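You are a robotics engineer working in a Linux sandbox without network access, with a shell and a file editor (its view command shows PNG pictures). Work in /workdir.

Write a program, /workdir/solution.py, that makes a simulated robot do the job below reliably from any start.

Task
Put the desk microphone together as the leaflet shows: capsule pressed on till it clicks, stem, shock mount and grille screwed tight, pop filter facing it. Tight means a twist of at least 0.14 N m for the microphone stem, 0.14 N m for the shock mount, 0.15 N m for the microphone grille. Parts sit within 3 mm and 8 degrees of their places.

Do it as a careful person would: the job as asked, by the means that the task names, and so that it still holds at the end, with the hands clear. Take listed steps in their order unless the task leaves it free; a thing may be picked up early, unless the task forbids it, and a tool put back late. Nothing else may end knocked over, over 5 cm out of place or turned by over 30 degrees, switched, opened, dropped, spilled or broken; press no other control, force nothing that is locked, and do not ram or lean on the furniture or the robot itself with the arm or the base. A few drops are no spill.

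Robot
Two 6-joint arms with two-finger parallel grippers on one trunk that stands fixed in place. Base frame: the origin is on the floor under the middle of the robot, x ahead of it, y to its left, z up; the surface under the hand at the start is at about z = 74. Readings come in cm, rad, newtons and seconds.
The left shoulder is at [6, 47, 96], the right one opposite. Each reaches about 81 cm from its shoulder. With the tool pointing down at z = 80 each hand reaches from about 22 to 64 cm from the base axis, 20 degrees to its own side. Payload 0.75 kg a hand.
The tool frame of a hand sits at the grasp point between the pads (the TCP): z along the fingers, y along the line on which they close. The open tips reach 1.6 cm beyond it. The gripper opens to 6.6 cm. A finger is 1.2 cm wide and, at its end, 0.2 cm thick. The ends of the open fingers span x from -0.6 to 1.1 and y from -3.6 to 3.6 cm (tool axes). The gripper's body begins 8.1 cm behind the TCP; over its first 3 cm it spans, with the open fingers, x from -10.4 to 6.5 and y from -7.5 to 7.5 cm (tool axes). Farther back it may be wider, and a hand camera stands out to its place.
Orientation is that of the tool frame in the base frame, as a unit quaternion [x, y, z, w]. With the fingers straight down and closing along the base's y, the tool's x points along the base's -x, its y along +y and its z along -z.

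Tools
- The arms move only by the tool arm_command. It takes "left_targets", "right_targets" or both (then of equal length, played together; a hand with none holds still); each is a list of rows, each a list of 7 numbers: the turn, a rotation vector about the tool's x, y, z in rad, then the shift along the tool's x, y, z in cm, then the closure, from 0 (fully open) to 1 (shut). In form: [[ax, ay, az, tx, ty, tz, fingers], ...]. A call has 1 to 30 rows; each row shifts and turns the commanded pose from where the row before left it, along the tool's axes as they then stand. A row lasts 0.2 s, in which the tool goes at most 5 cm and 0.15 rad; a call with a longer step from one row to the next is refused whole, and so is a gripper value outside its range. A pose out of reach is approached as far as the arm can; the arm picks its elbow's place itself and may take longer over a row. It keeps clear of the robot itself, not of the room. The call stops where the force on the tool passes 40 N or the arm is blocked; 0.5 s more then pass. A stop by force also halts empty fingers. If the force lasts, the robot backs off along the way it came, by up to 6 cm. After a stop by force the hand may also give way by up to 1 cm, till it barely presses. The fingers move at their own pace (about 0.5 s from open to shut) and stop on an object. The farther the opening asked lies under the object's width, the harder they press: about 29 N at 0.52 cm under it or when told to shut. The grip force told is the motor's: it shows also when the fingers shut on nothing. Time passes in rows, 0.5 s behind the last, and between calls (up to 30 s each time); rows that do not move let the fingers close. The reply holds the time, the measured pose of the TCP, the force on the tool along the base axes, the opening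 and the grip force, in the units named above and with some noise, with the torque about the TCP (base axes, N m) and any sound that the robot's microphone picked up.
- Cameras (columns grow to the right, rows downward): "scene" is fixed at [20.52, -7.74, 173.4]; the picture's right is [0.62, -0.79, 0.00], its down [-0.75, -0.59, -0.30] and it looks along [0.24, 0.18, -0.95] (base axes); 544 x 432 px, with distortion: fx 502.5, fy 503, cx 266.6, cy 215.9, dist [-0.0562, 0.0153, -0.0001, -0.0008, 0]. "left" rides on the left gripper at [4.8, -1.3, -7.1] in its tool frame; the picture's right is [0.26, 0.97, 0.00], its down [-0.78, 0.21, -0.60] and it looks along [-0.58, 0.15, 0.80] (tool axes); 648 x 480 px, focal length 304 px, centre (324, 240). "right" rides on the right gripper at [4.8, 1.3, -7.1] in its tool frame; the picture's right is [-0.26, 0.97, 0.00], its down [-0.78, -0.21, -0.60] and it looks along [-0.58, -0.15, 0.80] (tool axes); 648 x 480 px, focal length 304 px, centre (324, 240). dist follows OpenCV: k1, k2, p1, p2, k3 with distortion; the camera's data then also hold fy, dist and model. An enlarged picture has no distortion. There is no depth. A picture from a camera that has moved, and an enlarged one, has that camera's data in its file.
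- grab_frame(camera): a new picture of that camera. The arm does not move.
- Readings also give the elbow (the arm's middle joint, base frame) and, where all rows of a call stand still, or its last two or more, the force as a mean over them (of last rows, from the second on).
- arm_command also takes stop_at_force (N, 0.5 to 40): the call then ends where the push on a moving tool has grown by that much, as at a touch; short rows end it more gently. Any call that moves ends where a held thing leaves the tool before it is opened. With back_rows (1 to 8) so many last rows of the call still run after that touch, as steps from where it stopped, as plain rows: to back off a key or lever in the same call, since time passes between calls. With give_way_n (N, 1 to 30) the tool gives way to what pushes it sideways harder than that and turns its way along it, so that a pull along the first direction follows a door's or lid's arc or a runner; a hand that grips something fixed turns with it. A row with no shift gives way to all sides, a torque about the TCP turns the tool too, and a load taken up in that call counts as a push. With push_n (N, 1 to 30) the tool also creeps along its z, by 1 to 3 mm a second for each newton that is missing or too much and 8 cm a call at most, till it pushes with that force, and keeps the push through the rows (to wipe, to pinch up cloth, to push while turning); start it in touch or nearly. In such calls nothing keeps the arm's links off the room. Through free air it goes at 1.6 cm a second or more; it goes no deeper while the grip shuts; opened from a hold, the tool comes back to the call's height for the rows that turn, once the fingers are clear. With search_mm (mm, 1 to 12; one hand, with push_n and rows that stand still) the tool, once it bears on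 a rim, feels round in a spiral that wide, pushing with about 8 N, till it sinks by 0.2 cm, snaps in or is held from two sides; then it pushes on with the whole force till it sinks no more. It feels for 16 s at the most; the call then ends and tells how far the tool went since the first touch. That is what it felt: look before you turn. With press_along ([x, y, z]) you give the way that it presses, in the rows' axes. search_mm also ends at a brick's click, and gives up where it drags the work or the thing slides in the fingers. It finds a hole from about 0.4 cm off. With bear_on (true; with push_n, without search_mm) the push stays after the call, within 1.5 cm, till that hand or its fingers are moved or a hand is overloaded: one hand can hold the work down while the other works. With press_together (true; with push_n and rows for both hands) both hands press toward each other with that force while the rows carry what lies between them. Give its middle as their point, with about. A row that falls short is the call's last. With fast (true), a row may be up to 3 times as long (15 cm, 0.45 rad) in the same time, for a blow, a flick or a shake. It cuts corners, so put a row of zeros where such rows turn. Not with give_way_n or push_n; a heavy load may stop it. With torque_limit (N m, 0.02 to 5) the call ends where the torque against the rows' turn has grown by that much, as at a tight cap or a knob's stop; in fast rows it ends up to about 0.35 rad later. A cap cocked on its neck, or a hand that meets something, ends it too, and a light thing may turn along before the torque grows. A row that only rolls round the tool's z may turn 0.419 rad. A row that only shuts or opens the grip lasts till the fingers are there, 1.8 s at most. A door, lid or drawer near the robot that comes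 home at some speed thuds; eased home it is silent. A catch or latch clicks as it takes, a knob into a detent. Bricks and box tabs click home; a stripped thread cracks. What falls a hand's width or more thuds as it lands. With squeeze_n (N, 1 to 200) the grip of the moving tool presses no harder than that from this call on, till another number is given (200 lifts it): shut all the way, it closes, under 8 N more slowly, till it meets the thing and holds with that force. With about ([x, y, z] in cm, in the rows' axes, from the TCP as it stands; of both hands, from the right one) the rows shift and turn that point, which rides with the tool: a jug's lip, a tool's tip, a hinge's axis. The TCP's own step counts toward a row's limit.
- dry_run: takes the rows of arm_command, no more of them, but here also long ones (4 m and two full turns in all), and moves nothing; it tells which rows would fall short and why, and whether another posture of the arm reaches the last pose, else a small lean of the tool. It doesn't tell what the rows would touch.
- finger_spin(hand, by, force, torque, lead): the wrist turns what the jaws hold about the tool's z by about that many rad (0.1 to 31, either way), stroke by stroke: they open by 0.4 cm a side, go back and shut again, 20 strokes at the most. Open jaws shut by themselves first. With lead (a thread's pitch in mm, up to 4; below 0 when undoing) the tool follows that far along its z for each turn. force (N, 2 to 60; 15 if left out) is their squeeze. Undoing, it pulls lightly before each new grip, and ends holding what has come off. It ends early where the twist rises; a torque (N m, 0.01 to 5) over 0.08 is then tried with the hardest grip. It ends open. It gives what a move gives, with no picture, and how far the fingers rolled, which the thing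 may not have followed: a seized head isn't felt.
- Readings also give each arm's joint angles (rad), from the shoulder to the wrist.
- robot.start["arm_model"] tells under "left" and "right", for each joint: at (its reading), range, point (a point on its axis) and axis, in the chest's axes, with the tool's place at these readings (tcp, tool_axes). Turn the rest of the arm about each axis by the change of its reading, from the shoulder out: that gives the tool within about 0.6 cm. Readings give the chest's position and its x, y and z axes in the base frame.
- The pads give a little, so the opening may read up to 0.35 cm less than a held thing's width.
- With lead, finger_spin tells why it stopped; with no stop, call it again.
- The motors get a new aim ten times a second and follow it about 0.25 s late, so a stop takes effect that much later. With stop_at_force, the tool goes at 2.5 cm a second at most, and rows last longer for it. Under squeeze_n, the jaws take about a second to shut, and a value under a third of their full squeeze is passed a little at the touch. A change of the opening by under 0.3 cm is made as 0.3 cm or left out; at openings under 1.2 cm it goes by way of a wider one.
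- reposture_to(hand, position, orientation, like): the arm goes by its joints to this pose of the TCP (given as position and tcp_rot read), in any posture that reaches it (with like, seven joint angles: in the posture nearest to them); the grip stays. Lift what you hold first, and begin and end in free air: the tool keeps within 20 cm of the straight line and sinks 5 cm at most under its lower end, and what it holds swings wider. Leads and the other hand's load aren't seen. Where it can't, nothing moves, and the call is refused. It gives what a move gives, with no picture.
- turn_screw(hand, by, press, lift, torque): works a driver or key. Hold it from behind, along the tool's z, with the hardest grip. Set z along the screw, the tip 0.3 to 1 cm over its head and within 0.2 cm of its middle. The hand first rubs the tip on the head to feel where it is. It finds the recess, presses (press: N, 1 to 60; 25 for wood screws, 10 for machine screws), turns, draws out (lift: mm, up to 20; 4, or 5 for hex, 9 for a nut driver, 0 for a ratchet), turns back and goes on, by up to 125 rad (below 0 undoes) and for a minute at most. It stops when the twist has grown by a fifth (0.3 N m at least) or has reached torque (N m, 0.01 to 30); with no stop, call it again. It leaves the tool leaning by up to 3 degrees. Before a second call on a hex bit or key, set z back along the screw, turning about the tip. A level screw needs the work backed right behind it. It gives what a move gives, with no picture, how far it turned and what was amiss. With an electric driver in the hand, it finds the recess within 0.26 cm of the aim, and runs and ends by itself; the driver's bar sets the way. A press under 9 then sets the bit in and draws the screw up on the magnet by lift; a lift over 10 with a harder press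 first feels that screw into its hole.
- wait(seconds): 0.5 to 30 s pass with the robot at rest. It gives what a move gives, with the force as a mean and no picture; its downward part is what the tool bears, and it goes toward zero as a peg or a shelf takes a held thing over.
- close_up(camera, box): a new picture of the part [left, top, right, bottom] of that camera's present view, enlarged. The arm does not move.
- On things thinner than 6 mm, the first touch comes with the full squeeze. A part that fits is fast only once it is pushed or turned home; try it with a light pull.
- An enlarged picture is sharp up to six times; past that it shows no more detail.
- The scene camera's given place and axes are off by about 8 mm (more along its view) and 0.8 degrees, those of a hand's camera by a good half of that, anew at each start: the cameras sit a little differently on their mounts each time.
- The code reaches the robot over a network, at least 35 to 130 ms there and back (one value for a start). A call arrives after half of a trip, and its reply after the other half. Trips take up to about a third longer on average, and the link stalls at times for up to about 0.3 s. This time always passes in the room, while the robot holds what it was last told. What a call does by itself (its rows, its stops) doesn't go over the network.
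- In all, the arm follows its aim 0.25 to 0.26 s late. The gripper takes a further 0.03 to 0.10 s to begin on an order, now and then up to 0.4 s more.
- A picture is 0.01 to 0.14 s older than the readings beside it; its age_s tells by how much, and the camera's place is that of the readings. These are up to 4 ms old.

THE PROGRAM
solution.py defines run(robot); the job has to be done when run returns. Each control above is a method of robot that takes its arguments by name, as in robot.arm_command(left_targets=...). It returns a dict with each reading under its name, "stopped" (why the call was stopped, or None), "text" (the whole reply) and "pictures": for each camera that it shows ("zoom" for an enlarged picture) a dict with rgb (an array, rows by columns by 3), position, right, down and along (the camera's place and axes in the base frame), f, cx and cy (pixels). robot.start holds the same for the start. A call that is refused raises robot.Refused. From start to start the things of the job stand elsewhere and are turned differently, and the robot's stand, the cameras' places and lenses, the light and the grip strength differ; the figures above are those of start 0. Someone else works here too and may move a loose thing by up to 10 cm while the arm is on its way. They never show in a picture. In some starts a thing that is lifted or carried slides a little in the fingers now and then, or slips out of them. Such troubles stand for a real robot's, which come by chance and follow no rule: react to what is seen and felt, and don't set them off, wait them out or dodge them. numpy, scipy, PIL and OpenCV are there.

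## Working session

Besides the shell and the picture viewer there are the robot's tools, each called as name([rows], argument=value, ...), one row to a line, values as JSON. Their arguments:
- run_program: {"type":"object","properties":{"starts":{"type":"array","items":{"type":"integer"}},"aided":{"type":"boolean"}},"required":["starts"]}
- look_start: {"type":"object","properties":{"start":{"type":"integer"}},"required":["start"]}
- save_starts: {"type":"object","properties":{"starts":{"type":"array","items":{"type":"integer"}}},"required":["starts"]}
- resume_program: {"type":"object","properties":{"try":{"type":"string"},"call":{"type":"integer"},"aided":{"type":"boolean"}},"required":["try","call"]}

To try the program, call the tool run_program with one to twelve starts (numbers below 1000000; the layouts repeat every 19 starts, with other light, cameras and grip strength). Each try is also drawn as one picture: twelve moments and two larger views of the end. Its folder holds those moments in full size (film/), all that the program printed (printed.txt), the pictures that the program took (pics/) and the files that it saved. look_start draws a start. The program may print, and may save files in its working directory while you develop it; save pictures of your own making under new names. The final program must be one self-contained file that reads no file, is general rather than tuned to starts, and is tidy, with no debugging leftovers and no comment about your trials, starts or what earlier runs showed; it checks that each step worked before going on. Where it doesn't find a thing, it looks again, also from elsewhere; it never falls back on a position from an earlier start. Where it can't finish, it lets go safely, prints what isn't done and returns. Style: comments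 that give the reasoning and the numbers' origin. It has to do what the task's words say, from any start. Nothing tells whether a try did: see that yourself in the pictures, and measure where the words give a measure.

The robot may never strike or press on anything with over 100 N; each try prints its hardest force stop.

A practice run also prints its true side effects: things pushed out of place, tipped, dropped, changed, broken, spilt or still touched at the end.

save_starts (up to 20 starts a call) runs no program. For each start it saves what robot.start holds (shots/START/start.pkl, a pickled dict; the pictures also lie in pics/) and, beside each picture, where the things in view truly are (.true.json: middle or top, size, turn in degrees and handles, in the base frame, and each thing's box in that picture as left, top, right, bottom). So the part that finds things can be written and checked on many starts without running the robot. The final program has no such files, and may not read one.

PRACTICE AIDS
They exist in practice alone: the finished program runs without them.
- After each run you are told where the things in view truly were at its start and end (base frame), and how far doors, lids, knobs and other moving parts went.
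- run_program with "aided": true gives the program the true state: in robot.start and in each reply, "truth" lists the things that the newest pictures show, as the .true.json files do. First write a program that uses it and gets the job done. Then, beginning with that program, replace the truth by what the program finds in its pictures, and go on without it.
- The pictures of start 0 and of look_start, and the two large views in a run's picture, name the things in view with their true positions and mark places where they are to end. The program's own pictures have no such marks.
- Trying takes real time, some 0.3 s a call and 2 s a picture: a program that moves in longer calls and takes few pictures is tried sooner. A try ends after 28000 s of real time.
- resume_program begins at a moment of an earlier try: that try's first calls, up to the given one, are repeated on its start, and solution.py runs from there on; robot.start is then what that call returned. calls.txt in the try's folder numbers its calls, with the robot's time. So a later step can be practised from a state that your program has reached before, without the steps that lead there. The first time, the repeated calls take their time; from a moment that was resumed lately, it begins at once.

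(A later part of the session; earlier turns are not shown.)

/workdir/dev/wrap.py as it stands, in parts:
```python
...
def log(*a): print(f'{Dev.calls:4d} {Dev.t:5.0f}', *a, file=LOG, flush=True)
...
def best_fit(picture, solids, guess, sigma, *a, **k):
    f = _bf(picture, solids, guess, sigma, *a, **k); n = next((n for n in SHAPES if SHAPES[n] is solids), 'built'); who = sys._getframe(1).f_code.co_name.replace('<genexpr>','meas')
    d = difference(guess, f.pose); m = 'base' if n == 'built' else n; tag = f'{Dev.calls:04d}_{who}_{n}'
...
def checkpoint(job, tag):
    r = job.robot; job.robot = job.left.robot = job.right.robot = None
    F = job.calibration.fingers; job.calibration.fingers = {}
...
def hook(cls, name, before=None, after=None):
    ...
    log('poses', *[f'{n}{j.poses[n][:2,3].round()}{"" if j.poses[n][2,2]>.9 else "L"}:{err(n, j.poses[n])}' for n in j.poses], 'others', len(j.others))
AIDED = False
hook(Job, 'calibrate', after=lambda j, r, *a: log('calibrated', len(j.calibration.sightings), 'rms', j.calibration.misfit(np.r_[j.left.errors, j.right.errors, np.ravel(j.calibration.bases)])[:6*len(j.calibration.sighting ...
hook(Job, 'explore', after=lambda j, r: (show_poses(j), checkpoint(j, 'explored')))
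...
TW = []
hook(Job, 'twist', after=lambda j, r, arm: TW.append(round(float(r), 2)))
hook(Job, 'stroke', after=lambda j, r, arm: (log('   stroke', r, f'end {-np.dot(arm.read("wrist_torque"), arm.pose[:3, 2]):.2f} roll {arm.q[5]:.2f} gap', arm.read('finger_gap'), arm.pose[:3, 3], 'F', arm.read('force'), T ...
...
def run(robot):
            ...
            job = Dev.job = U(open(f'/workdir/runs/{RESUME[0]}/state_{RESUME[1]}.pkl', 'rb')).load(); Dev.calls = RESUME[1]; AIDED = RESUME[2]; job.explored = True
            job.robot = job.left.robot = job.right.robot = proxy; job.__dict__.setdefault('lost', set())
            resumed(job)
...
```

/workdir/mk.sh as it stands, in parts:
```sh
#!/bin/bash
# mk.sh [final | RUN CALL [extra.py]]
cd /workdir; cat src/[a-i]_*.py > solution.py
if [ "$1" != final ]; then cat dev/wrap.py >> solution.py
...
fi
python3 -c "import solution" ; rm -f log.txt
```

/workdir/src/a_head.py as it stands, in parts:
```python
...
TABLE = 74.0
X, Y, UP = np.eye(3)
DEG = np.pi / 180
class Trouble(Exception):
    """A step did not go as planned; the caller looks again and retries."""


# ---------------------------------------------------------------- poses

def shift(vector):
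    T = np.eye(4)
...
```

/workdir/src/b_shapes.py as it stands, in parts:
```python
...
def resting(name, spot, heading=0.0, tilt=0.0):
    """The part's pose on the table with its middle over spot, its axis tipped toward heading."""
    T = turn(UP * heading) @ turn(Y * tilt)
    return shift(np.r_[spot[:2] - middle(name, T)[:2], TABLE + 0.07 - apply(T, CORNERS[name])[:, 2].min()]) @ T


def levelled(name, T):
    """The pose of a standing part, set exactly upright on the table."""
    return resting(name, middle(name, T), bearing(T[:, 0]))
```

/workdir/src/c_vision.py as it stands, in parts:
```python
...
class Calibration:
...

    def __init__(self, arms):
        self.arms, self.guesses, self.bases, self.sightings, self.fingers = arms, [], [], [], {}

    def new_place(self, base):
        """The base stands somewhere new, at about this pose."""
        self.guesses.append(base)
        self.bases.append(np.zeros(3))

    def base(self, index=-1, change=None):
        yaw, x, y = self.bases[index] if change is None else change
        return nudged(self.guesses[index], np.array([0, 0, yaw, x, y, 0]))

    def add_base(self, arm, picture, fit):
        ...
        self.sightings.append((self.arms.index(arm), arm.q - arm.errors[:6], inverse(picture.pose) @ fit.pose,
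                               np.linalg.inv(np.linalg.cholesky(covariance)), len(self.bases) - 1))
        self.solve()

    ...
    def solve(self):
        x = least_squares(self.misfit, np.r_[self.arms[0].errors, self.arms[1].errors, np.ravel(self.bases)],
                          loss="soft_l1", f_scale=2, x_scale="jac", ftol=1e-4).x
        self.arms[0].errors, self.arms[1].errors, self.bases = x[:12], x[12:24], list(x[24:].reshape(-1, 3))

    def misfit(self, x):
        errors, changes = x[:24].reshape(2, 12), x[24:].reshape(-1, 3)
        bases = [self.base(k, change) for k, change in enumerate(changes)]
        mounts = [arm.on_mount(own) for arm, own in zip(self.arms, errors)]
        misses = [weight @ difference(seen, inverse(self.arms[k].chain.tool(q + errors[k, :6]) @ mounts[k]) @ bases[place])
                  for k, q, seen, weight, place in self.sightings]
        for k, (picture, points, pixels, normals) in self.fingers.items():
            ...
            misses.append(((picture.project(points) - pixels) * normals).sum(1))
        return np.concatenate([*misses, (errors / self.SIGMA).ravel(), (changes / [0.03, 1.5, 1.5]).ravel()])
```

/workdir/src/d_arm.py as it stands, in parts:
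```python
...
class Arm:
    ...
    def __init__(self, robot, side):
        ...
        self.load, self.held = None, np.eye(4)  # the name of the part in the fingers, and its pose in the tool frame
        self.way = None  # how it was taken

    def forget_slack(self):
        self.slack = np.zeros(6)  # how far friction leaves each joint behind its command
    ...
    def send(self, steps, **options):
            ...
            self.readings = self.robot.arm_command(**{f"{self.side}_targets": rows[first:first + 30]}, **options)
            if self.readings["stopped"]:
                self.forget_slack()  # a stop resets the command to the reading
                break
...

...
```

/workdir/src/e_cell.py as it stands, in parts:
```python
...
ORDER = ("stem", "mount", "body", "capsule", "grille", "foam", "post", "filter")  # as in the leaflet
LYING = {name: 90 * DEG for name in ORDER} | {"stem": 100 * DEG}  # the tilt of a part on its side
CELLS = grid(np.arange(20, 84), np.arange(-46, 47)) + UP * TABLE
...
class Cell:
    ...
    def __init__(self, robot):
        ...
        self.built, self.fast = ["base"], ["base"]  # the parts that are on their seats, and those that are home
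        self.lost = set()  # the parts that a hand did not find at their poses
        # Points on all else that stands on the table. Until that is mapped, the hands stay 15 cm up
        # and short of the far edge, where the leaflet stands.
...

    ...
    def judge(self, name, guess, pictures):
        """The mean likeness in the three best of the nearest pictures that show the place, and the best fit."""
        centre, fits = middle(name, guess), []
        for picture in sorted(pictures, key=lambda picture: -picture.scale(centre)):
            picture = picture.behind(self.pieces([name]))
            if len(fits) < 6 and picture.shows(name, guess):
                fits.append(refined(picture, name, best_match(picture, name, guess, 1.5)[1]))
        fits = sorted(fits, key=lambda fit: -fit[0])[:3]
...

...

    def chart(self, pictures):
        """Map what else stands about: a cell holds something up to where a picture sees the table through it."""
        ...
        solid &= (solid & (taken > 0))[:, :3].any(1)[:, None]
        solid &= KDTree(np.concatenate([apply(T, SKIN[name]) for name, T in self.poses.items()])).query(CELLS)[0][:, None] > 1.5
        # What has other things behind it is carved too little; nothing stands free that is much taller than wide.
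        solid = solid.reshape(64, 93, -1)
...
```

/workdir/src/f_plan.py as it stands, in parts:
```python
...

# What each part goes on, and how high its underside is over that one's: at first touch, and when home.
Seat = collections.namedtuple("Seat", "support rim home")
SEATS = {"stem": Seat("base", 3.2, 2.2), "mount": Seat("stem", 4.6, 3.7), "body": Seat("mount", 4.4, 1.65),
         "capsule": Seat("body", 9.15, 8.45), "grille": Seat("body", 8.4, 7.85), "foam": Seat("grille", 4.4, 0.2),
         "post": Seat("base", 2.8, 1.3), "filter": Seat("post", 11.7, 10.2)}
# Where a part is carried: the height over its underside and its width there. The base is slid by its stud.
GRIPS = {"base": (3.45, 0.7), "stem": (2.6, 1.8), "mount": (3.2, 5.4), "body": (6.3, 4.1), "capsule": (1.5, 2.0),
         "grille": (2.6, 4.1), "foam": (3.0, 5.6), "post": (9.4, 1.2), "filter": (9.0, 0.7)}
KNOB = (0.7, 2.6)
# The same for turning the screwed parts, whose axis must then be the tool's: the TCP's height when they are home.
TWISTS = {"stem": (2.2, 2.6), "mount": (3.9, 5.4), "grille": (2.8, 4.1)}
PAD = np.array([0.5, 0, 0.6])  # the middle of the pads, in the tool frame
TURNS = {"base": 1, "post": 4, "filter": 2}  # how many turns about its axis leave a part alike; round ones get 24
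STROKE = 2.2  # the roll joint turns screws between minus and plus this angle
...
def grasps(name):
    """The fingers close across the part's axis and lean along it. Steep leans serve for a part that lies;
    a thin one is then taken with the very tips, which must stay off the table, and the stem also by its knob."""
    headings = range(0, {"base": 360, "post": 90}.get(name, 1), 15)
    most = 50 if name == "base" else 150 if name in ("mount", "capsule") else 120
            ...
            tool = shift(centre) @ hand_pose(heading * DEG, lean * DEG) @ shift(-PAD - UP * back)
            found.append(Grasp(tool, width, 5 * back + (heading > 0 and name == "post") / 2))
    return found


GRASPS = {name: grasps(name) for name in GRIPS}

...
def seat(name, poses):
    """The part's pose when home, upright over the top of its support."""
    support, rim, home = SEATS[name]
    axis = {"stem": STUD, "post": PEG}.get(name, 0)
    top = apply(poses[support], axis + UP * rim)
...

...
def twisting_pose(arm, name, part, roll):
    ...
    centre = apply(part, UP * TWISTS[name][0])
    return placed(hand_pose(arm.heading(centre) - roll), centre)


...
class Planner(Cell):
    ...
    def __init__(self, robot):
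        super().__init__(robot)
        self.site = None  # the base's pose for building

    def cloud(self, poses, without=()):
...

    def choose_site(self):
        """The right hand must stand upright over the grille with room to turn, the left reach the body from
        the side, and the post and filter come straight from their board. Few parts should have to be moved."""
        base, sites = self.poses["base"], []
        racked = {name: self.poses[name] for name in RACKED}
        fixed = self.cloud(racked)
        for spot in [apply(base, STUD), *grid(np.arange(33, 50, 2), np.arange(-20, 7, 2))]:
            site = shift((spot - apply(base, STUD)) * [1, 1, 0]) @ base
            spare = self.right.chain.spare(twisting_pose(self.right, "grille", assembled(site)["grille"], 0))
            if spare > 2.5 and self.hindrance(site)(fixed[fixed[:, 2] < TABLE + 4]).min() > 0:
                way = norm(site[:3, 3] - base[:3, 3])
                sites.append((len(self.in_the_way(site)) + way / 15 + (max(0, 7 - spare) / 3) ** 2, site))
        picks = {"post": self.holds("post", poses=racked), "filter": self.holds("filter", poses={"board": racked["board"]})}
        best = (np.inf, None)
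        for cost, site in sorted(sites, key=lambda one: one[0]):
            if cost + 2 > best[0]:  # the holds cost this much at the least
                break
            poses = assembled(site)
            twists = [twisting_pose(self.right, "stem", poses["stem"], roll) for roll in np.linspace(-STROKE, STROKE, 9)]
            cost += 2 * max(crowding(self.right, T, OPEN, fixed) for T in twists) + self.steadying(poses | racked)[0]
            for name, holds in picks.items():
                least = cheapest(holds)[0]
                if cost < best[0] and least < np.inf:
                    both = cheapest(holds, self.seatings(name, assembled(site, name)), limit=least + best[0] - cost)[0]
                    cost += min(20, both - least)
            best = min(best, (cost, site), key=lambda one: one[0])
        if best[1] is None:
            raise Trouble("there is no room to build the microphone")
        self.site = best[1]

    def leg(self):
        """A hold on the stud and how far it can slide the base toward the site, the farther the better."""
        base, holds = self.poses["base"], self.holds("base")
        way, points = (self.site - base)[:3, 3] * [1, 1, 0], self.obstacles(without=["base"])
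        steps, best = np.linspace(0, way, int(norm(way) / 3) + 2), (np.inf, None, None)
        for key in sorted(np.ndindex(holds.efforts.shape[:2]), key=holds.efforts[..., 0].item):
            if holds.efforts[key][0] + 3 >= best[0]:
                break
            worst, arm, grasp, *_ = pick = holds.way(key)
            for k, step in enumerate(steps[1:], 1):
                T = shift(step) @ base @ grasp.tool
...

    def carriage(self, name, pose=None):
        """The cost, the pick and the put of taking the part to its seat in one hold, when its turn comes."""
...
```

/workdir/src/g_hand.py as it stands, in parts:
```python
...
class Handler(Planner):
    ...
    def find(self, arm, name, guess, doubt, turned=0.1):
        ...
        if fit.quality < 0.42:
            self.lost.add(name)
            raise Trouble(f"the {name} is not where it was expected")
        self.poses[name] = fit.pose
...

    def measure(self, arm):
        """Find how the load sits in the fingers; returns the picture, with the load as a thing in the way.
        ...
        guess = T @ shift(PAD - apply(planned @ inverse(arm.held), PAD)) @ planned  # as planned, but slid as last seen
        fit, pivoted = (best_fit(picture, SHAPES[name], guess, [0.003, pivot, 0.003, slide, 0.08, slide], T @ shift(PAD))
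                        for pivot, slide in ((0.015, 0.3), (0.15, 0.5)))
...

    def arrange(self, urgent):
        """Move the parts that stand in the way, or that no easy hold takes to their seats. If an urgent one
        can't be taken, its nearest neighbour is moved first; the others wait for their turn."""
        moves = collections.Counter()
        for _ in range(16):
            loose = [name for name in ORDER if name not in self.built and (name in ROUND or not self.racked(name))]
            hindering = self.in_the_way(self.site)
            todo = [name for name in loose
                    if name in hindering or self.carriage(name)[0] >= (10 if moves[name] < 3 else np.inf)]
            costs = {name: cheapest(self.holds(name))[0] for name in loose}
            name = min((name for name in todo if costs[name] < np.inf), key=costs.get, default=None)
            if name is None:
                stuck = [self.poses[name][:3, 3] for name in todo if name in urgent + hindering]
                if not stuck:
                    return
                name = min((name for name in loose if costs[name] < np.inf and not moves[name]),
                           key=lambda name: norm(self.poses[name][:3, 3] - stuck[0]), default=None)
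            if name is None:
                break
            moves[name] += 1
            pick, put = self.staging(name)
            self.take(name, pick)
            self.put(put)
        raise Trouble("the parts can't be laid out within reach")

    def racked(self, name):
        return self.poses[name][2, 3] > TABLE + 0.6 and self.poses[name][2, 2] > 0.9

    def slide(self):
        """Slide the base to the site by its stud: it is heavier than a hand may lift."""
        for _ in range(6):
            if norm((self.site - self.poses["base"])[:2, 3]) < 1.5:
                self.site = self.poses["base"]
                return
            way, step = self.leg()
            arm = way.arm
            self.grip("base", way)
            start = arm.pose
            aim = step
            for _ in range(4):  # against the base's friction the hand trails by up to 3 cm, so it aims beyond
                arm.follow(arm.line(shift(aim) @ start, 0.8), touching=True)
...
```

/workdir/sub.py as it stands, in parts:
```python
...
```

View /workdir/tmp/m.png

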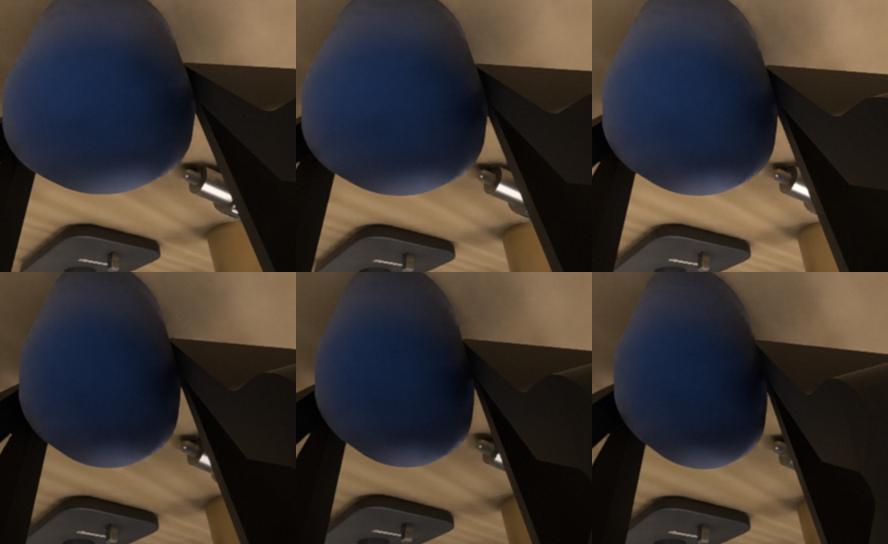

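```bash
cd /workdir; cat > src/h_join.py <<'E'


# ---------------------------------------------------------------- joining parts

def rolls(angle, step):
    """Rows that roll the tool by that angle, in steps of at most that size."""
    count = int(abs(angle) / step) + 1
    return [np.r_[0, 0, angle / count, 0, 0, 0]] * count


class Fitter(Handler):
    """Seats the parts and makes them fast."""

    def __init__(self, robot):
        super().__init__(robot)
        self.turned = collections.Counter()  # how far each screwed part has been turned since it was seated

    def inspect(self, picture, name):
        """Find the microphone, and then the part by itself, since it has play or may not be home.

        A part that sits askew, on the rim or beside its seat counts as loose again, at the pose found.
        """
        self.sight(picture)
        rise = 0 if name in self.fast else SEATS[name].rise
        home, picture = seat(name, self.poses), picture.behind(self.pieces([name]))
        fit, askew = (best_fit(picture, SHAPES[name], shift(0.6 * rise * UP) @ home,
                               [tilt, tilt, 0.01, aside, aside, up + rise / 3])
                      for tilt, aside, up in ((0.015, 0.12, 0.08), (0.2, 0.5, 0.7)))
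        off = difference(home, askew.pose)
        amiss = norm(off[:2]) > 8 * DEG or norm(off[3:5]) > 0.35 or off[5] > rise + 0.35
        if name not in self.fast and amiss and askew.quality > max(0.5, fit.quality + 0.12):
            self.built, self.poses[name] = self.fast.copy(), askew.pose
            raise Askew(f"the {name} sits askew")
        if fit.quality < 0.4:
            raise Trouble(f"the {name} is not on its seat")
        self.poses[name] = fit.pose

    def tap(self, arm, goal, spot, rim, deepest):
        """Rise, come down over the spot and feel for the seat. The friction in the joints is steady only after
        some way in one direction, hence the run-up. Returns the height reached."""
        arm.move(shift(spot + UP * (rim + 1.1)) @ goal)
        if (arm.pose - goal)[2, 3] < rim + 0.4:
            return -np.inf  # a thread has caught and holds the hand down
        arm.move(shift(spot + UP * (rim + 0.45)) @ goal)
        return arm.lower(shift(spot) @ goal, deepest)

    def feel(self, arm, name, goal):
        """Tap at the likeliest spots round the goal, where the part touches its seat, until it sinks in."""
        rim, needed = 0.0, 0.8
        if SEATS[name].rim - SEATS[name].home < 1.2:
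            # These sink in by 0.3 to 0.6 cm, no more than the eye errs; a tap beside the hole tells the rim's height.
            rim, needed = self.tap(arm, goal, 0.5 * goal[:3, 1], 0.3, 1.2), 0.2
        spots = grid(*[np.linspace(-0.6, 0.6, 31)] * 2)
        belief = np.exp(-0.5 * (norm(spots) / 0.2) ** 2)
        for _ in range(8):
            if self.tap(arm, goal, spots[belief.argmax()], rim, needed + 0.1 - rim) < rim - needed:
                return True
            # A part finds its hole from about 0.15 cm off, so the hole is unlikely to be that near to this tap.
            belief *= 1 - 0.9 * np.exp(-(norm((spots - (arm.pose - goal)[:3, 3])[:, :2]) / 0.15) ** 4)
        return False

    def aim(self, arm, spin):
        """The tool pose at which the load, turned by spin about its axis, just touches its seat."""
        name = arm.load
        return shift(UP * (SEATS[name].rim - SEATS[name].home)) @ seat(name, self.poses) @ spin @ inverse(arm.held)

    def line_up(self, arm, spin):
        """Come down to 1.5 cm over the seat, seeing load and seat in the same pictures; returns the aim."""
        name, support = arm.load, SEATS[arm.load].support
        for height in (2.2, 1.5):
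            goal = self.aim(arm, spin)
            aside = 0 * UP
            if name in ("foam", "filter"):  # these hide their seats, so the look is from 5 cm off, away from the stud
                aside = goal[:3, 1] * np.copysign(5, goal[:3, 1] @ self.poses["base"][:3, :3] @ PEG) * [1, 1, 0]
            arm.glide(arm.chain.within(shift(height * UP + aside) @ goal, 0.3))
            if support == "base":
                self.sight(self.measure(arm))
            else:
                self.inspect(self.measure(arm), support)
        goal = self.aim(arm, spin)
        arm.glide(shift(1.5 * UP) @ goal)
        return goal

    def insert(self, name, way):
        """Carry the load to its seat, let it sink in as far as it goes under a few newtons, and let go."""
        arm, depth = way.arm, SEATS[name].rim - SEATS[name].home
        spin = turn(UP * (bearing(way.pose[:, 0]) - bearing(seat(name, self.poses)[:, 0])))
        self.travel(arm, arm.chain.angles(arm.chain.within(shift(3.5 * UP) @ self.aim(arm, spin), 0.3)))
        for _ in range(4):
            goal = self.line_up(arm, spin)
            if name == "foam" or self.feel(arm, name, goal):  # the foam centres itself on the grille's dome
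                break
        else:
            arm.glide(shift(2.5 * UP) @ goal)
            raise Trouble(f"the {name} doesn't find its seat")
        if name == "foam":
            arm.lower(goal, depth + 0.5, 0.35)
        else:
            arm.ease()
            arm.lower(arm.pose, depth, 0.4)
        self.let_go(arm, opening(way.grasp.width))
        self.poses[name], self.turned[name] = seat(name, self.poses), 0
        self.built.append(name)
        self.inspect(self.look(arm), name)
        arm.move(arm.chain.backed(arm.pose, 3))

    def come_over(self, name, tool):
        """Bring the open right hand over a seated part; tool gives its pose for the work from the part's."""
        arm = self.right
        self.travel(arm, arm.chain.angles(arm.chain.backed(tool(self.poses[name]), 5)))
        self.inspect(self.look(arm), name)
        arm.glide(arm.chain.backed(tool(self.poses[name]), 4))

    def steady_body(self):
        """The body turns freely in the mount, so the left hand holds it while the grille is screwed on."""
        arm = self.left
        self.use(arm)
        cost, T = self.steadying(self.poses)
        if cost == np.inf:
            raise Trouble("the left hand can't get at the body")
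        arm.fingers(OPEN)
        self.travel(arm, arm.chain.angles(arm.chain.backed(T, 7)))
        for back in (4, 0):
            before = middle("body", self.poses["body"])
            self.inspect(self.look(arm), "body")
            T = shift(middle("body", self.poses["body"]) - before) @ T
            arm.glide(arm.chain.backed(T, back))
        self.close_on(arm, "body", GRIPS["body"][1])

    def twist(self, arm):
        """The torque against tightening (N m)."""
        return -np.dot(arm.read("wrist_torque"), arm.pose[:3, 2])

    def stroke(self, arm):
        """Roll on to the stroke's end; tells whether the thread has come tight on the way.

        A free thread takes up to 0.1 N m and the reading errs by 0.05, so tight is 0.35 N m, which leaves
        well over the 0.15 asked. Or it is 0.25 N m kept up for 0.3 rad: then the base turns, or the pads slip.
        """
        while arm.q[5] < STROKE - 0.1:
            if arm.send(rolls(min(STROKE - arm.q[5], 2.8), 0.1), torque_limit=0.18, about=TWIST_AXIS.tolist()):
                twists = []
                while len(twists) < 10 or (len(twists) < 30 and max(twists[-3:]) > 0.17):
                    arm.send(rolls(0.02, 0.1))
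                    twists.append(self.twist(arm))
                    if np.mean(twists[-2:]) > 0.35 or sum(twist > 0.25 for twist in twists) >= 15:
                        return True
        return False

    def screw(self, name):
        """Turn the part home in strokes of 0.7 turns; the threads take three to five turns."""
        arm, width = self.right, TWISTS[name][1]

        def tool(pose):  # from above, heights are seen best on the whole microphone
            return twisting_pose(arm, name, placed(pose, np.r_[pose[:2, 3], seat(name, self.poses)[2, 3]]), -STROKE)

        if name == "grille":
            self.steady_body()
        else:
            self.use(arm)
        arm.fingers(opening(width))
        self.come_over(name, tool)
        for _ in range(10):
            arm.glide(tool(self.poses[name]))
            self.inspect(self.look(arm), name)  # each stroke may shove the base a little
            arm.glide(tool(self.poses[name]))
            arm.ease()
            self.close_on(arm, name, width)
            tight = self.stroke(arm)
            self.turned[name] += arm.q[5] + STROKE
            if tight:
                break
            arm.fingers(opening(width))
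            arm.send(rolls(-STROKE - arm.q[5], 0.4))
        self.let_go(arm, opening(width), 5)
        if name == "grille":
            self.let_go(self.left, OPEN, 7)
        self.sight(self.look(arm), 0.25)  # the base turns along once the thread is tight
        if not tight:
            raise Trouble(f"the {name} doesn't come tight")

    def press(self, name, forces):
        """Press the part down with the shut fingertips, harder and harder until it clicks."""
        arm = self.right

        def tool(pose):  # the middle of the fingertips, on the axis of the seat and as high as the part's top
            top = seat(name, self.poses)[:3, 3] * [1, 1, 0] + UP * (pose[2, 3] + HEIGHT[name])
            return placed(hand_pose(arm.heading(top)), top) @ shift([-PAD[0], 0, -1.6])

        self.use(arm)
        arm.fingers(OPEN)
        self.come_over(name, tool)
        arm.fingers(0)
        arm.glide(shift(1.2 * UP) @ tool(self.poses[name]))
        goal = tool(seat(name, self.poses))
        arm.lower(goal, 0.8)
        for force in forces:
            if not arm.clicked:
                arm.send([np.zeros(6)] * 5, push_n=force)
        arm.forget_slack()
        arm.glide(shift(3 * UP) @ arm.pose)
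        arm.fingers(OPEN)
        self.inspect(self.look(arm), name)

    def fasten(self, name):
        """The body, the post and the filter just rest on their seats."""
        if name in TWISTS:
            self.screw(name)
        elif name == "capsule":
            self.press(name, (10, 16, 20, 24, 27, 30, 30))  # it takes 20 to 24 N
            if not any(arm.clicked for arm in self.arms):
                raise Trouble("the capsule doesn't click")
        elif name == "foam":
            self.press(name, (6,))
            if (self.poses[name] - seat(name, self.poses))[2, 3] > 0.35:
                raise Trouble("the foam is not all the way down")
        self.fast.append(name)
        for arm in self.arms:
            arm.clicked = False
E
cat > src/i_job.py <<'E'


# ---------------------------------------------------------------- the job

class Job(Fitter):
    """The steps in their order, and what is done when one fails."""

    explored = False

    def calibrate(self):
        """Look at the base from ten sides and rolls with each hand; returns those pictures, truly placed."""
        calibration = self.calibration = Calibration(self.arms, levelled("base", self.poses["base"]))
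        shots = []
        for arm in self.arms:
            self.use(arm)
            pictures, count = [], 0
            for k, roll in enumerate((0, 70, 140, 100, 30, -40, -110, -140, -70, 0)):
                view = (0, 25, -25)[k % 3], (20, 45)[k % 2], roll, (26, 32, 32, 26)[k % 4]
                for picture in self.view(arm, calibration.base()[:3, 3], *view):
                    span = 0.24 if count == 0 else 0.12 if count < 4 else 0.04  # the aim gets surer with each view
                    guess = sighted(picture, SHAPES["base"], calibration.base(), span)
                    fit = Fit(picture, SHAPES["base"], guess, [0.15] * 3 + [3] * 3, 0.7)
                    pictures.append(picture)
                    shots.append((arm, arm.q - arm.errors[:6], picture))
                    if fit.quality > 0.5:
                        calibration.add_base(arm, picture, fit)
                        count += 1
            if count < 6:
                raise Trouble(f"the {arm.side} hand doesn't see the base well enough")
            calibration.add_fingers(arm, pictures)
        for arm, q, picture in shots:
            T = arm.chain.tool(q + arm.errors[:6])
            picture.pose, picture.blockers = T @ arm.on_mount(arm.errors), finger_pieces(T, OPEN)
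        return [picture for _, _, picture in shots]

    def search(self, names, pictures):
        """Find these parts; those that don't show may have fallen over, and are then looked for from elsewhere."""
        self.identify(names, pictures)
        for aside in (None, 25, -25):
            missing = [name for name in names if name not in self.poses]
            if missing and aside:
                pictures[1:1] = self.sweep(aside)
            self.identify(missing, pictures[:7], fallen=True)
        if "rack" in self.poses:
            rack = self.poses.pop("rack")
            self.poses |= {name: rack @ T for name, T in RACKED.items()}

    def require(self, names):
        for name in names:
            if name not in self.poses:
                self.refuted.clear()  # a look that failed may have been wrong
                raise Trouble(f"the {name} is nowhere to be seen")

    def explore(self):
        """Find the base, calibrate the arms on it, then find the other parts and map what else stands about."""
        self.poses = {}
        self.search(["base"], [self.overview()])
        self.require(["base"])
        pictures, scene, before = self.calibrate(), self.overview(), self.poses["base"]
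        score, after = self.judge("base", before, [scene])
        if score < 0.4 or norm(difference(before, after)[2:5] * [7, 1, 1]) > 0.5:
            raise Trouble("the base has been moved during the calibration")
        self.scene = scene.pose = self.calibration.base() @ inverse(before) @ self.scene
        self.poses["base"] = self.calibration.base()
        pictures = [scene] + self.sweep() + pictures
        self.search(["rack", *ROUND], pictures)
        self.chart(pictures)
        self.explored = True

    def check_seat(self, name):
        """Look from the side whether the part is on its seat, askew on it, or not there."""
        self.use(self.right)
        self.poses[name] = seat(name, self.poses)
        pictures = self.view(self.right, middle(name, self.poses[name]), lean=45, distance=26)
        del self.poses[name]
        with contextlib.suppress(Trouble):
            for picture in pictures:
                self.inspect(picture, name)
                self.built.append(name)

    def survey(self):
        """Check on every part, and search for those that are not where they were."""
        pictures = [self.overview()] + self.sweep()
        for name in [name for name in self.poses if name not in self.built[1:]]:
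            score, pose = self.judge(name, self.poses[name], pictures)
            if score < 0.3 or norm(middle(name, pose) - middle(name, self.poses[name])) > 1.2:
                del self.poses[name]
        self.poses = {name: T for name, T in self.poses.items() if name not in self.built[1:]}
        self.search(["base"], pictures)
        self.require(["base"])
        self.built = self.fast.copy()
        self.poses |= {name: self.poses["base"] @ BUILT[name] for name in self.built}
        for name in ORDER[len(self.fast) - 1:][:1]:  # the part in work may or may not be on its seat
            if name not in self.poses or self.poses[name][2, 3] > TABLE + 1.6:
                self.check_seat(name)
        missing = [name for name in ORDER if name not in self.poses]
        self.search(["rack"] * (not RACKED.keys() & self.poses.keys()) + missing, pictures)
        self.others = self.others[self.outside_parts(self.others)]

    def prepare(self, name):
        """Have the microphone where the hands can do this step, and the part where one hold takes it to its seat."""
        if (self.spot is None or norm((self.site - self.poses["base"])[:2, 3]) > 3
                or name not in self.built and cheapest(self.seatings(name, self.onward(name)))[0] == np.inf):
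            self.choose_site()
            self.arrange([])
            self.slide()
        if name not in self.built and self.carriage(name)[0] >= 10:
            self.arrange([name])

    def work(self):
        self.require(ORDER)
        for name in ORDER[len(self.fast) - 1:]:
            for _ in range(4):
                with contextlib.suppress(Askew):  # then the part is simply taken off and put on again
                    self.prepare(name)
                    if name not in self.built:
                        _, pick, put = self.carriage(name)
                        self.take(name, pick)
                        self.insert(name, put)
                    self.fasten(name)
                    break
                self.recover()
            else:
                raise Trouble(f"the {name} doesn't sit straight")
        self.use(None)

    def unload(self, arm):
        """Set the load down on a free spot, in whatever stance the present hold allows, or else where it is."""
        name = arm.load
        ways = (self.holds(name, resting(name, spot, *stance)).way(arm.way.key)
                for spot in self.spots(name, arm.pose[:3, 3])[:12] for stance in stances(name, True)[::3])
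        try:
            self.put(next(way for way in ways if way.cost < np.inf))
        except (Trouble, StopIteration):
            if arm.load and arm.read("finger_gap") > 0.3:
                arm.lower(arm.pose, arm.pose[2, 3] - TABLE)

    def recover(self):
        """Get both hands empty and clear, whatever they were doing."""
        for arm in reversed(self.arms):
            if arm.load and arm.read("finger_gap") > 0.3:
                self.unload(arm)
            if abs(arm.q - self.homes[arm]).max() > 0.1:
                self.let_go(arm, opening(arm.read("finger_gap")))
        self.use(None)
        for arm in self.arms:
            arm.fingers(OPEN)

    def persist(self):
        """After any trouble, let go, look at everything again and go on from what is found."""
        for attempt in range(16):
            try:
                if attempt:
                    self.recover()
                if not self.explored:
                    self.explore()
                elif attempt:
                    self.survey()
                return self.work()
            except (Trouble, self.robot.Refused) as trouble:
                print(f"Looking again: {trouble}.")
        with contextlib.suppress(Trouble, self.robot.Refused):
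            self.recover()
        print("Not done:", ", ".join(name for name in ORDER if name not in self.fast) or "taking the hands away")


def run(robot):
    Job(robot).persist()
E
python3 - <<'E'
from sub import sub
sub('''    """A step did not go as planned; the caller looks again and retries."""
''','''    """A step did not go as planned; the caller looks again and retries."""


class Askew(Trouble):
    """A part sits on its seat, but not properly."""
''',
# resting
'''    T = turn(UP * heading) @ turn(Y * tilt)
    return shift(np.r_[spot''','''    T = turn(UP * heading) @ turn(Y * tilt) @ turn(UP * np.pi / 2 * (name == "filter"))  # the filter falls on its face
    return shift(np.r_[spot''',
'''    """The pose of a standing part, set exactly upright on the table."""
    return resting(name, middle(name, T), bearing(T[:, 0]))
''','''    """The pose of a standing part, set exactly upright on the table."""
    return shift(np.r_[middle(name, T)[:2], TABLE]) @ turn(UP * bearing(T[:, 0]))
''',
'''LYING = {name: 90 * DEG for name in ORDER} | {"stem": 100 * DEG}''','''LYING = {name: 90 * DEG for name in ORDER} | {"stem": 100 * DEG, "filter": 93 * DEG}''',
# calibration with one place
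'''    def __init__(self, arms):
        self.arms, self.guesses, self.bases, self.sightings, self.fingers = arms, [], [], [], {}

    def new_place(self, base):
        """The base stands somewhere new, at about this pose."""
        self.guesses.append(base)
        self.bases.append(np.zeros(3))

    def base(self, index=-1, change=None):
        yaw, x, y = self.bases[index] if change is None else change
        return nudged(self.guesses[index], np.array([0, 0, yaw, x, y, 0]))
''','''    def __init__(self, arms, guess):
        self.arms, self.guess, self.sightings, self.fingers = arms, guess, [], {}
        self.change = np.zeros(3)  # how the base is turned and shifted on the table, from the guess

    def base(self, change=None):
        return nudged(self.guess, np.r_[0, 0, self.change if change is None else change, 0])
''','''np.linalg.inv(np.linalg.cholesky(covariance)), len(self.bases) - 1))''','''np.linalg.inv(np.linalg.cholesky(covariance))))''',
'''self.arms[1].errors, np.ravel(self.bases)],''','''self.arms[1].errors, self.change],''',
'''self.arms[1].errors, self.bases = x[:12], x[12:24], list(x[24:].reshape(-1, 3))''','''self.arms[1].errors, self.change = x[:12], x[12:24], x[24:]''',
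'''        errors, changes = x[:24].reshape(2, 12), x[24:].reshape(-1, 3)
        bases = [self.base(k, change) for k, change in enumerate(changes)]
''','''        errors, base = x[:24].reshape(2, 12), self.base(x[24:])
''','''@ mounts[k]) @ bases[place])
                  for k, q, seen, weight, place in self.sightings]''','''@ mounts[k]) @ base)
                  for k, q, seen, weight in self.sightings]''','''(changes / [0.03, 1.5, 1.5]).ravel()])''','''x[24:] / [0.03, 1.5, 1.5]])''',
'np.ravel(j.calibration.bases)','j.calibration.change',
# arm
'''        self.way = None  # how it was taken
''','''        self.way = None  # how it was taken
        self.clicked = False  # whether something was heard to snap home as this arm moved
''','''            if self.readings["stopped"]:
''','''            self.clicked |= "snap" in str(self.readings.get("heard"))
            if self.readings["stopped"]:
''',
# cell
'''        self.lost = set()  # the parts that a hand did not find at their poses
''','''        self.refuted = []  # parts and places at which a hand has not found them
''','''            self.lost.add(name)
''','''            self.refuted.append((name, middle(name, guess)))
''','''        centre, fits = middle(name, guess), []
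''','''        centre, fits = middle(name, guess), []
        if centre[0] > 75 or abs(centre[1]) > 46 or any(
                other == name and norm(place - centre) < 1.5 for other, place in self.refuted):
            return 0, guess
''','''        solid &= KDTree(np.concatenate([apply(T, SKIN[name]) for name, T in self.poses.items()])).query(CELLS)[0][:, None] > 1.5
''','''        solid &= self.outside_parts(CELLS)[:, None]
''','''    def chart(self, pictures):''','''    def outside_parts(self, points):
        """Which points lie more than 1.5 cm beside every known part, seen from above."""
        skins = np.concatenate([apply(T, SKIN[name]) for name, T in self.poses.items()])
        return KDTree(skins[:, :2]).query(points[:, :2])[0] > 1.5

    def chart(self, pictures):''',
"; job.__dict__.setdefault('lost', set())","",
# plan
'''# What each part goes on, and how high its underside is over that one's: at first touch, and when home.
Seat = collections.namedtuple("Seat", "support rim home")
SEATS = {"stem": Seat("base", 3.2, 2.2), "mount": Seat("stem", 4.6, 3.7), "body": Seat("mount", 4.4, 1.65),
         "capsule": Seat("body", 9.15, 8.45), "grille": Seat("body", 8.4, 7.85), "foam": Seat("grille", 4.4, 0.2),
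         "post": Seat("base", 2.8, 1.3), "filter": Seat("post", 11.7, 10.2)}
''','''# What each part goes on, how high its underside is over that one's at first touch and when home, and how far
# it may stand over its home until it is screwed or pressed.
Seat = collections.namedtuple("Seat", "support rim home rise")
SEATS = {"stem": Seat("base", 3.2, 2.2, 0.55), "mount": Seat("stem", 4.6, 3.7, 0.5),
         "body": Seat("mount", 4.4, 1.65, 0), "capsule": Seat("body", 9.15, 8.45, 0.3),
         "grille": Seat("body", 8.4, 7.85, 0.3), "foam": Seat("grille", 4.4, 0.2, 3.2),
         "post": Seat("base", 2.8, 1.3, 0), "filter": Seat("post", 11.7, 10.2, 0)}
''','''KNOB = (0.7, 2.6)
''','''KNOB, FOOT = (0.7, 2.6), (1.1, 1.7)  # the same for the stem's knob and the filter's foot
''','''TURNS = {''','''TWIST_AXIS = 0.25 * X  # the pads end 0.25 cm beside the roll axis, so a screw is held that much farther in
TURNS = {''','''    return placed(hand_pose(arm.heading(centre) - roll), centre)
''','''    return placed(hand_pose(arm.heading(centre) - roll), centre) @ shift(-TWIST_AXIS)
''','''    a thin one is then taken with the very tips, which must stay off the table, and the stem also by its knob."""
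''','''    a thin one is then taken with the very tips, which must stay off the table, the stem also by its knob
    and the filter by its foot."""
''','''(heading > 0 and name == "post") / 2))
''','''(heading > 0 and name == "post") / 2))
    for lean in range(40, 91, 10) if name == "filter" else ():
        tool = shift(UP * FOOT[0]) @ hand_pose(90 * DEG, lean * DEG) @ shift(-PAD - UP * 0.45)
        found.append(Grasp(tool, FOOT[1], 3))
''','''    support, rim, home = SEATS[name]
    axis''','''    support, rim, home, _ = SEATS[name]
    axis''','''        self.site = None  # the base's pose for building
''','''        self.spot = None  # where the stud is to be

    @property
    def site(self):
        """The base's pose when it has been slid to the spot."""
        return shift((self.spot - apply(self.poses["base"], STUD)) * [1, 1, 0]) @ self.poses["base"]
''')
s=open('src/f_plan.py').read()
a=s.index('    def choose_site'); b=s.index('    def carriage')
s=s[:a]+'''    def choose_site(self):
        """The right hand must stand upright over the grille with room to turn, the left reach the body from
        the side, and the post and filter come straight from their board. Few parts should have to be moved."""
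        base, sites = self.poses["base"], []
        racked = {name: self.poses[name] for name in RACKED if name in self.poses and name not in self.built}
        fixed = self.cloud(racked)
        for spot in [apply(base, STUD), *grid(np.arange(31, 50, 2), np.arange(-20, 7, 2))]:
            site = shift((spot - apply(base, STUD)) * [1, 1, 0]) @ base
            spare = self.right.chain.spare(twisting_pose(self.right, "grille", assembled(site)["grille"], 0))
            way = norm(site[:3, 3] - base[:3, 3])
            if spare > 2.5 and self.hindrance(site)(fixed[fixed[:, 2] < TABLE + 4]).min(initial=1) > 0:
                sites.append((len(self.in_the_way(site)) + way / 15 + (max(0, 7 - spare) / 3) ** 2, site))
        picks = {name: Holds(self.arms, name, racked[name], self.cloud(racked, [name, "post"]))
                 for name in racked.keys() - {"board"}}
        best = (np.inf, None)
        for cost, site in sorted(sites, key=lambda one: one[0]):
            if cost + 2 > best[0]:  # the holds cost this much at the least
                break
            poses = assembled(site)
            if "grille" not in self.fast:
                twists = [twisting_pose(self.right, "stem", poses["stem"], roll) for roll in np.linspace(-1, 1, 9) * STROKE]
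                cost += 2 * max(crowding(self.right, T, OPEN, fixed) for T in twists) + self.steadying(poses | racked)[0]
            for name, holds in picks.items():
                if cost < best[0]:
                    seatings = self.seatings(name, assembled(site, name))
                    cost += min(cheapest(holds, seatings, limit=20)[0], cheapest(seatings)[0] + 20)
            best = min(best, (cost, site), key=lambda one: one[0])
        if best[1] is None:
            raise Trouble("there is no room to build the microphone")
        self.spot = apply(best[1], STUD)

    def leg(self, handle):
        """A hold on that part of the microphone and how far it can slide it toward the site, the farther the better."""
        holds, points = self.holds(handle), self.obstacles(without=self.built)
        way = (self.site - self.poses["base"])[:3, 3]
        steps, best = np.linspace(0, way, int(norm(way) / 3) + 2), (np.inf, None, None)
        for key in sorted(np.ndindex(holds.efforts.shape[:2]), key=holds.efforts.min(-1).item):
            if holds.efforts[key].min() + 3 >= best[0]:
                break
            worst, arm, grasp, pose, _ = pick = holds.way(key)
            for k, step in enumerate(steps[1:] if worst < np.inf else [], 1):
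                T = shift(step) @ pose @ grasp.tool
                worst = max(worst, effort(arm, T) + crowding(arm, T, opening(grasp.width), points))
                if worst + 3 >= best[0]:
                    break
                best = min(best, ((worst + 3) * (len(steps) - 1) / k, pick, step), key=lambda one: one[0])
        if best[1] is None:
            raise Trouble("no hand can slide the base")
        return best[1:]

    def onward(self, name):
        """The poses of all parts when this one's turn comes."""
        return self.poses | assembled(self.site, name)

'''+s[b:]
open('src/f_plan.py','w').write(s)
s=open('src/g_hand.py').read()
a=s.index('    def arrange')
s=s[:a]+'''    def arrange(self, urgent):
        """Move the parts that stand in the way, or that no easy hold takes to their seats. If an urgent one
        can't be taken, its close neighbours are moved first; the others wait for their turn."""
        moves = collections.Counter()
        for _ in range(16):
            loose = [name for name in ORDER if name not in self.built and (name in urgent or not self.racked(name))]
            hindering = self.in_the_way(self.site)
            todo = [name for name in loose
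                    if name in hindering or self.carriage(name)[0] >= (10 if moves[name] < 2 else np.inf)]
            costs = {name: cheapest(self.holds(name))[0] for name in loose}
            name = min((name for name in todo if costs[name] < np.inf), key=costs.get, default=None)
            if name is None:
                stuck = next((name for name in todo if name in urgent + hindering), None)
                if stuck is None:
                    return
                gaps = {name: norm((self.poses[name] - self.poses[stuck])[:2, 3])
                        for name in loose if costs[name] < np.inf and not moves[name]}
                name = min(gaps, key=gaps.get, default=None)
                if gaps.get(name, np.inf) > 16:
                    self.refuted.append((stuck, middle(stuck, self.poses[stuck])))
                    raise Trouble(f"no hand can get at the {stuck}")
            moves[name] += 1
            pick, put = self.staging(name)
            self.take(name, pick)
            self.put(put)
        raise Trouble("the parts can't be laid out within reach")

    def racked(self, name):
        return name in RACKED and self.poses[name][2, 3] > TABLE + 0.6 and self.poses[name][2, 2] > 0.9

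    def slide(self):
        """Slide the base to the site by its stud, or by what is screwed on it: it is heavier than a hand may lift."""
        handle = self.fast[:3][-1]
        for _ in range(6):
            if norm((self.site - self.poses["base"])[:2, 3]) < 1.5:
                self.spot = apply(self.poses["base"], STUD)
                return
            way, step = self.leg(handle)
            arm = way.arm
            self.grip(handle, way)
            start, aim = arm.pose, step
            for _ in range(4):  # against the base's friction the hand trails by up to 3 cm, so it aims beyond
                arm.follow(arm.line(shift(aim) @ start, 0.8), touching=True)
                gone = (arm.pose - start)[:3, 3] * [1, 1, 0]
                if norm(step - gone) < 0.6:
                    break
                aim = aim + step - gone
            self.poses |= {name: shift(gone) @ self.poses[name] for name in self.built}
            self.let_go(arm, opening(way.grasp.width), 7)
            self.sight(self.look(arm), 0.3)  # it swings round behind the stud
        raise Trouble("the base doesn't come to its place")
'''
open('src/g_hand.py','w').write(s)
sub('''    def measure(self, arm):''','''    def sight(self, picture, turned=0.06):
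        """Find all that is fast as one shape; it may have turned about the stud by about that much (rad)."""
        base = levelled("base", self.poses["base"])
        solids = [solid.moved(BUILT[name]) for name in self.fast for solid in SHAPES[name]]
        fit = best_fit(picture.behind(self.pieces(self.fast)), solids, base, [0.01, 0.01, turned, 0.4, 0.4, 0.25],
                       shift(apply(base, STUD)))
        if fit.quality < 0.35:
            raise Trouble("the microphone is not where it was")
        self.poses |= {name: fit.pose @ BUILT[name] for name in self.built}

    def measure(self, arm):''',
'''        fit, pivoted = (best_fit(picture, SHAPES[name], guess, [0.003''','''        solids = SHAPES[name]
        if name == "foam":  # it narrows as a whole between the fingers
            solids = [solid.moved(np.diag([1, arm.read("finger_gap") / GRIPS[name][1], 1, 1])) for solid in solids]
        fit, pivoted = (best_fit(picture, solids, guess, [0.003''',
"'built'); who","'foam' if len(solids) == 1 else 'built'); who",
".replace('<genexpr>','meas')",".replace('<genexpr>', sys._getframe(2).f_code.co_name[:4] + ('L' if max(sigma[:2]) > .1 else ''))",
"hook(Job, 'twist',","hook(Arm, 'lower', after=lambda a, r, goal, deepest, give=.25: (give != .25 or a.gap == 0 and not a.load) and log('   lowered', round(r, 2), 'of', round(deepest, 2), 'F', a.read('force')))\nhook(Job, 'close_on', before=lambda j, arm, n, w: n in j.built and n != 'base' and log('   close', n, apply(inverse(arm.pose), middle(n, j.poses[n]))))\nhook(Job, 'twist',",
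"    r = job.robot; job.robot = job.left.robot = job.right.robot = None","    if not (tag == 'explored' or SAVE): return\n    r = job.robot; job.robot = job.left.robot = job.right.robot = None",
"AIDED = False\n","AIDED = False; SAVE = True\n")
E
./mk.sh
```

```text
(no output)
```

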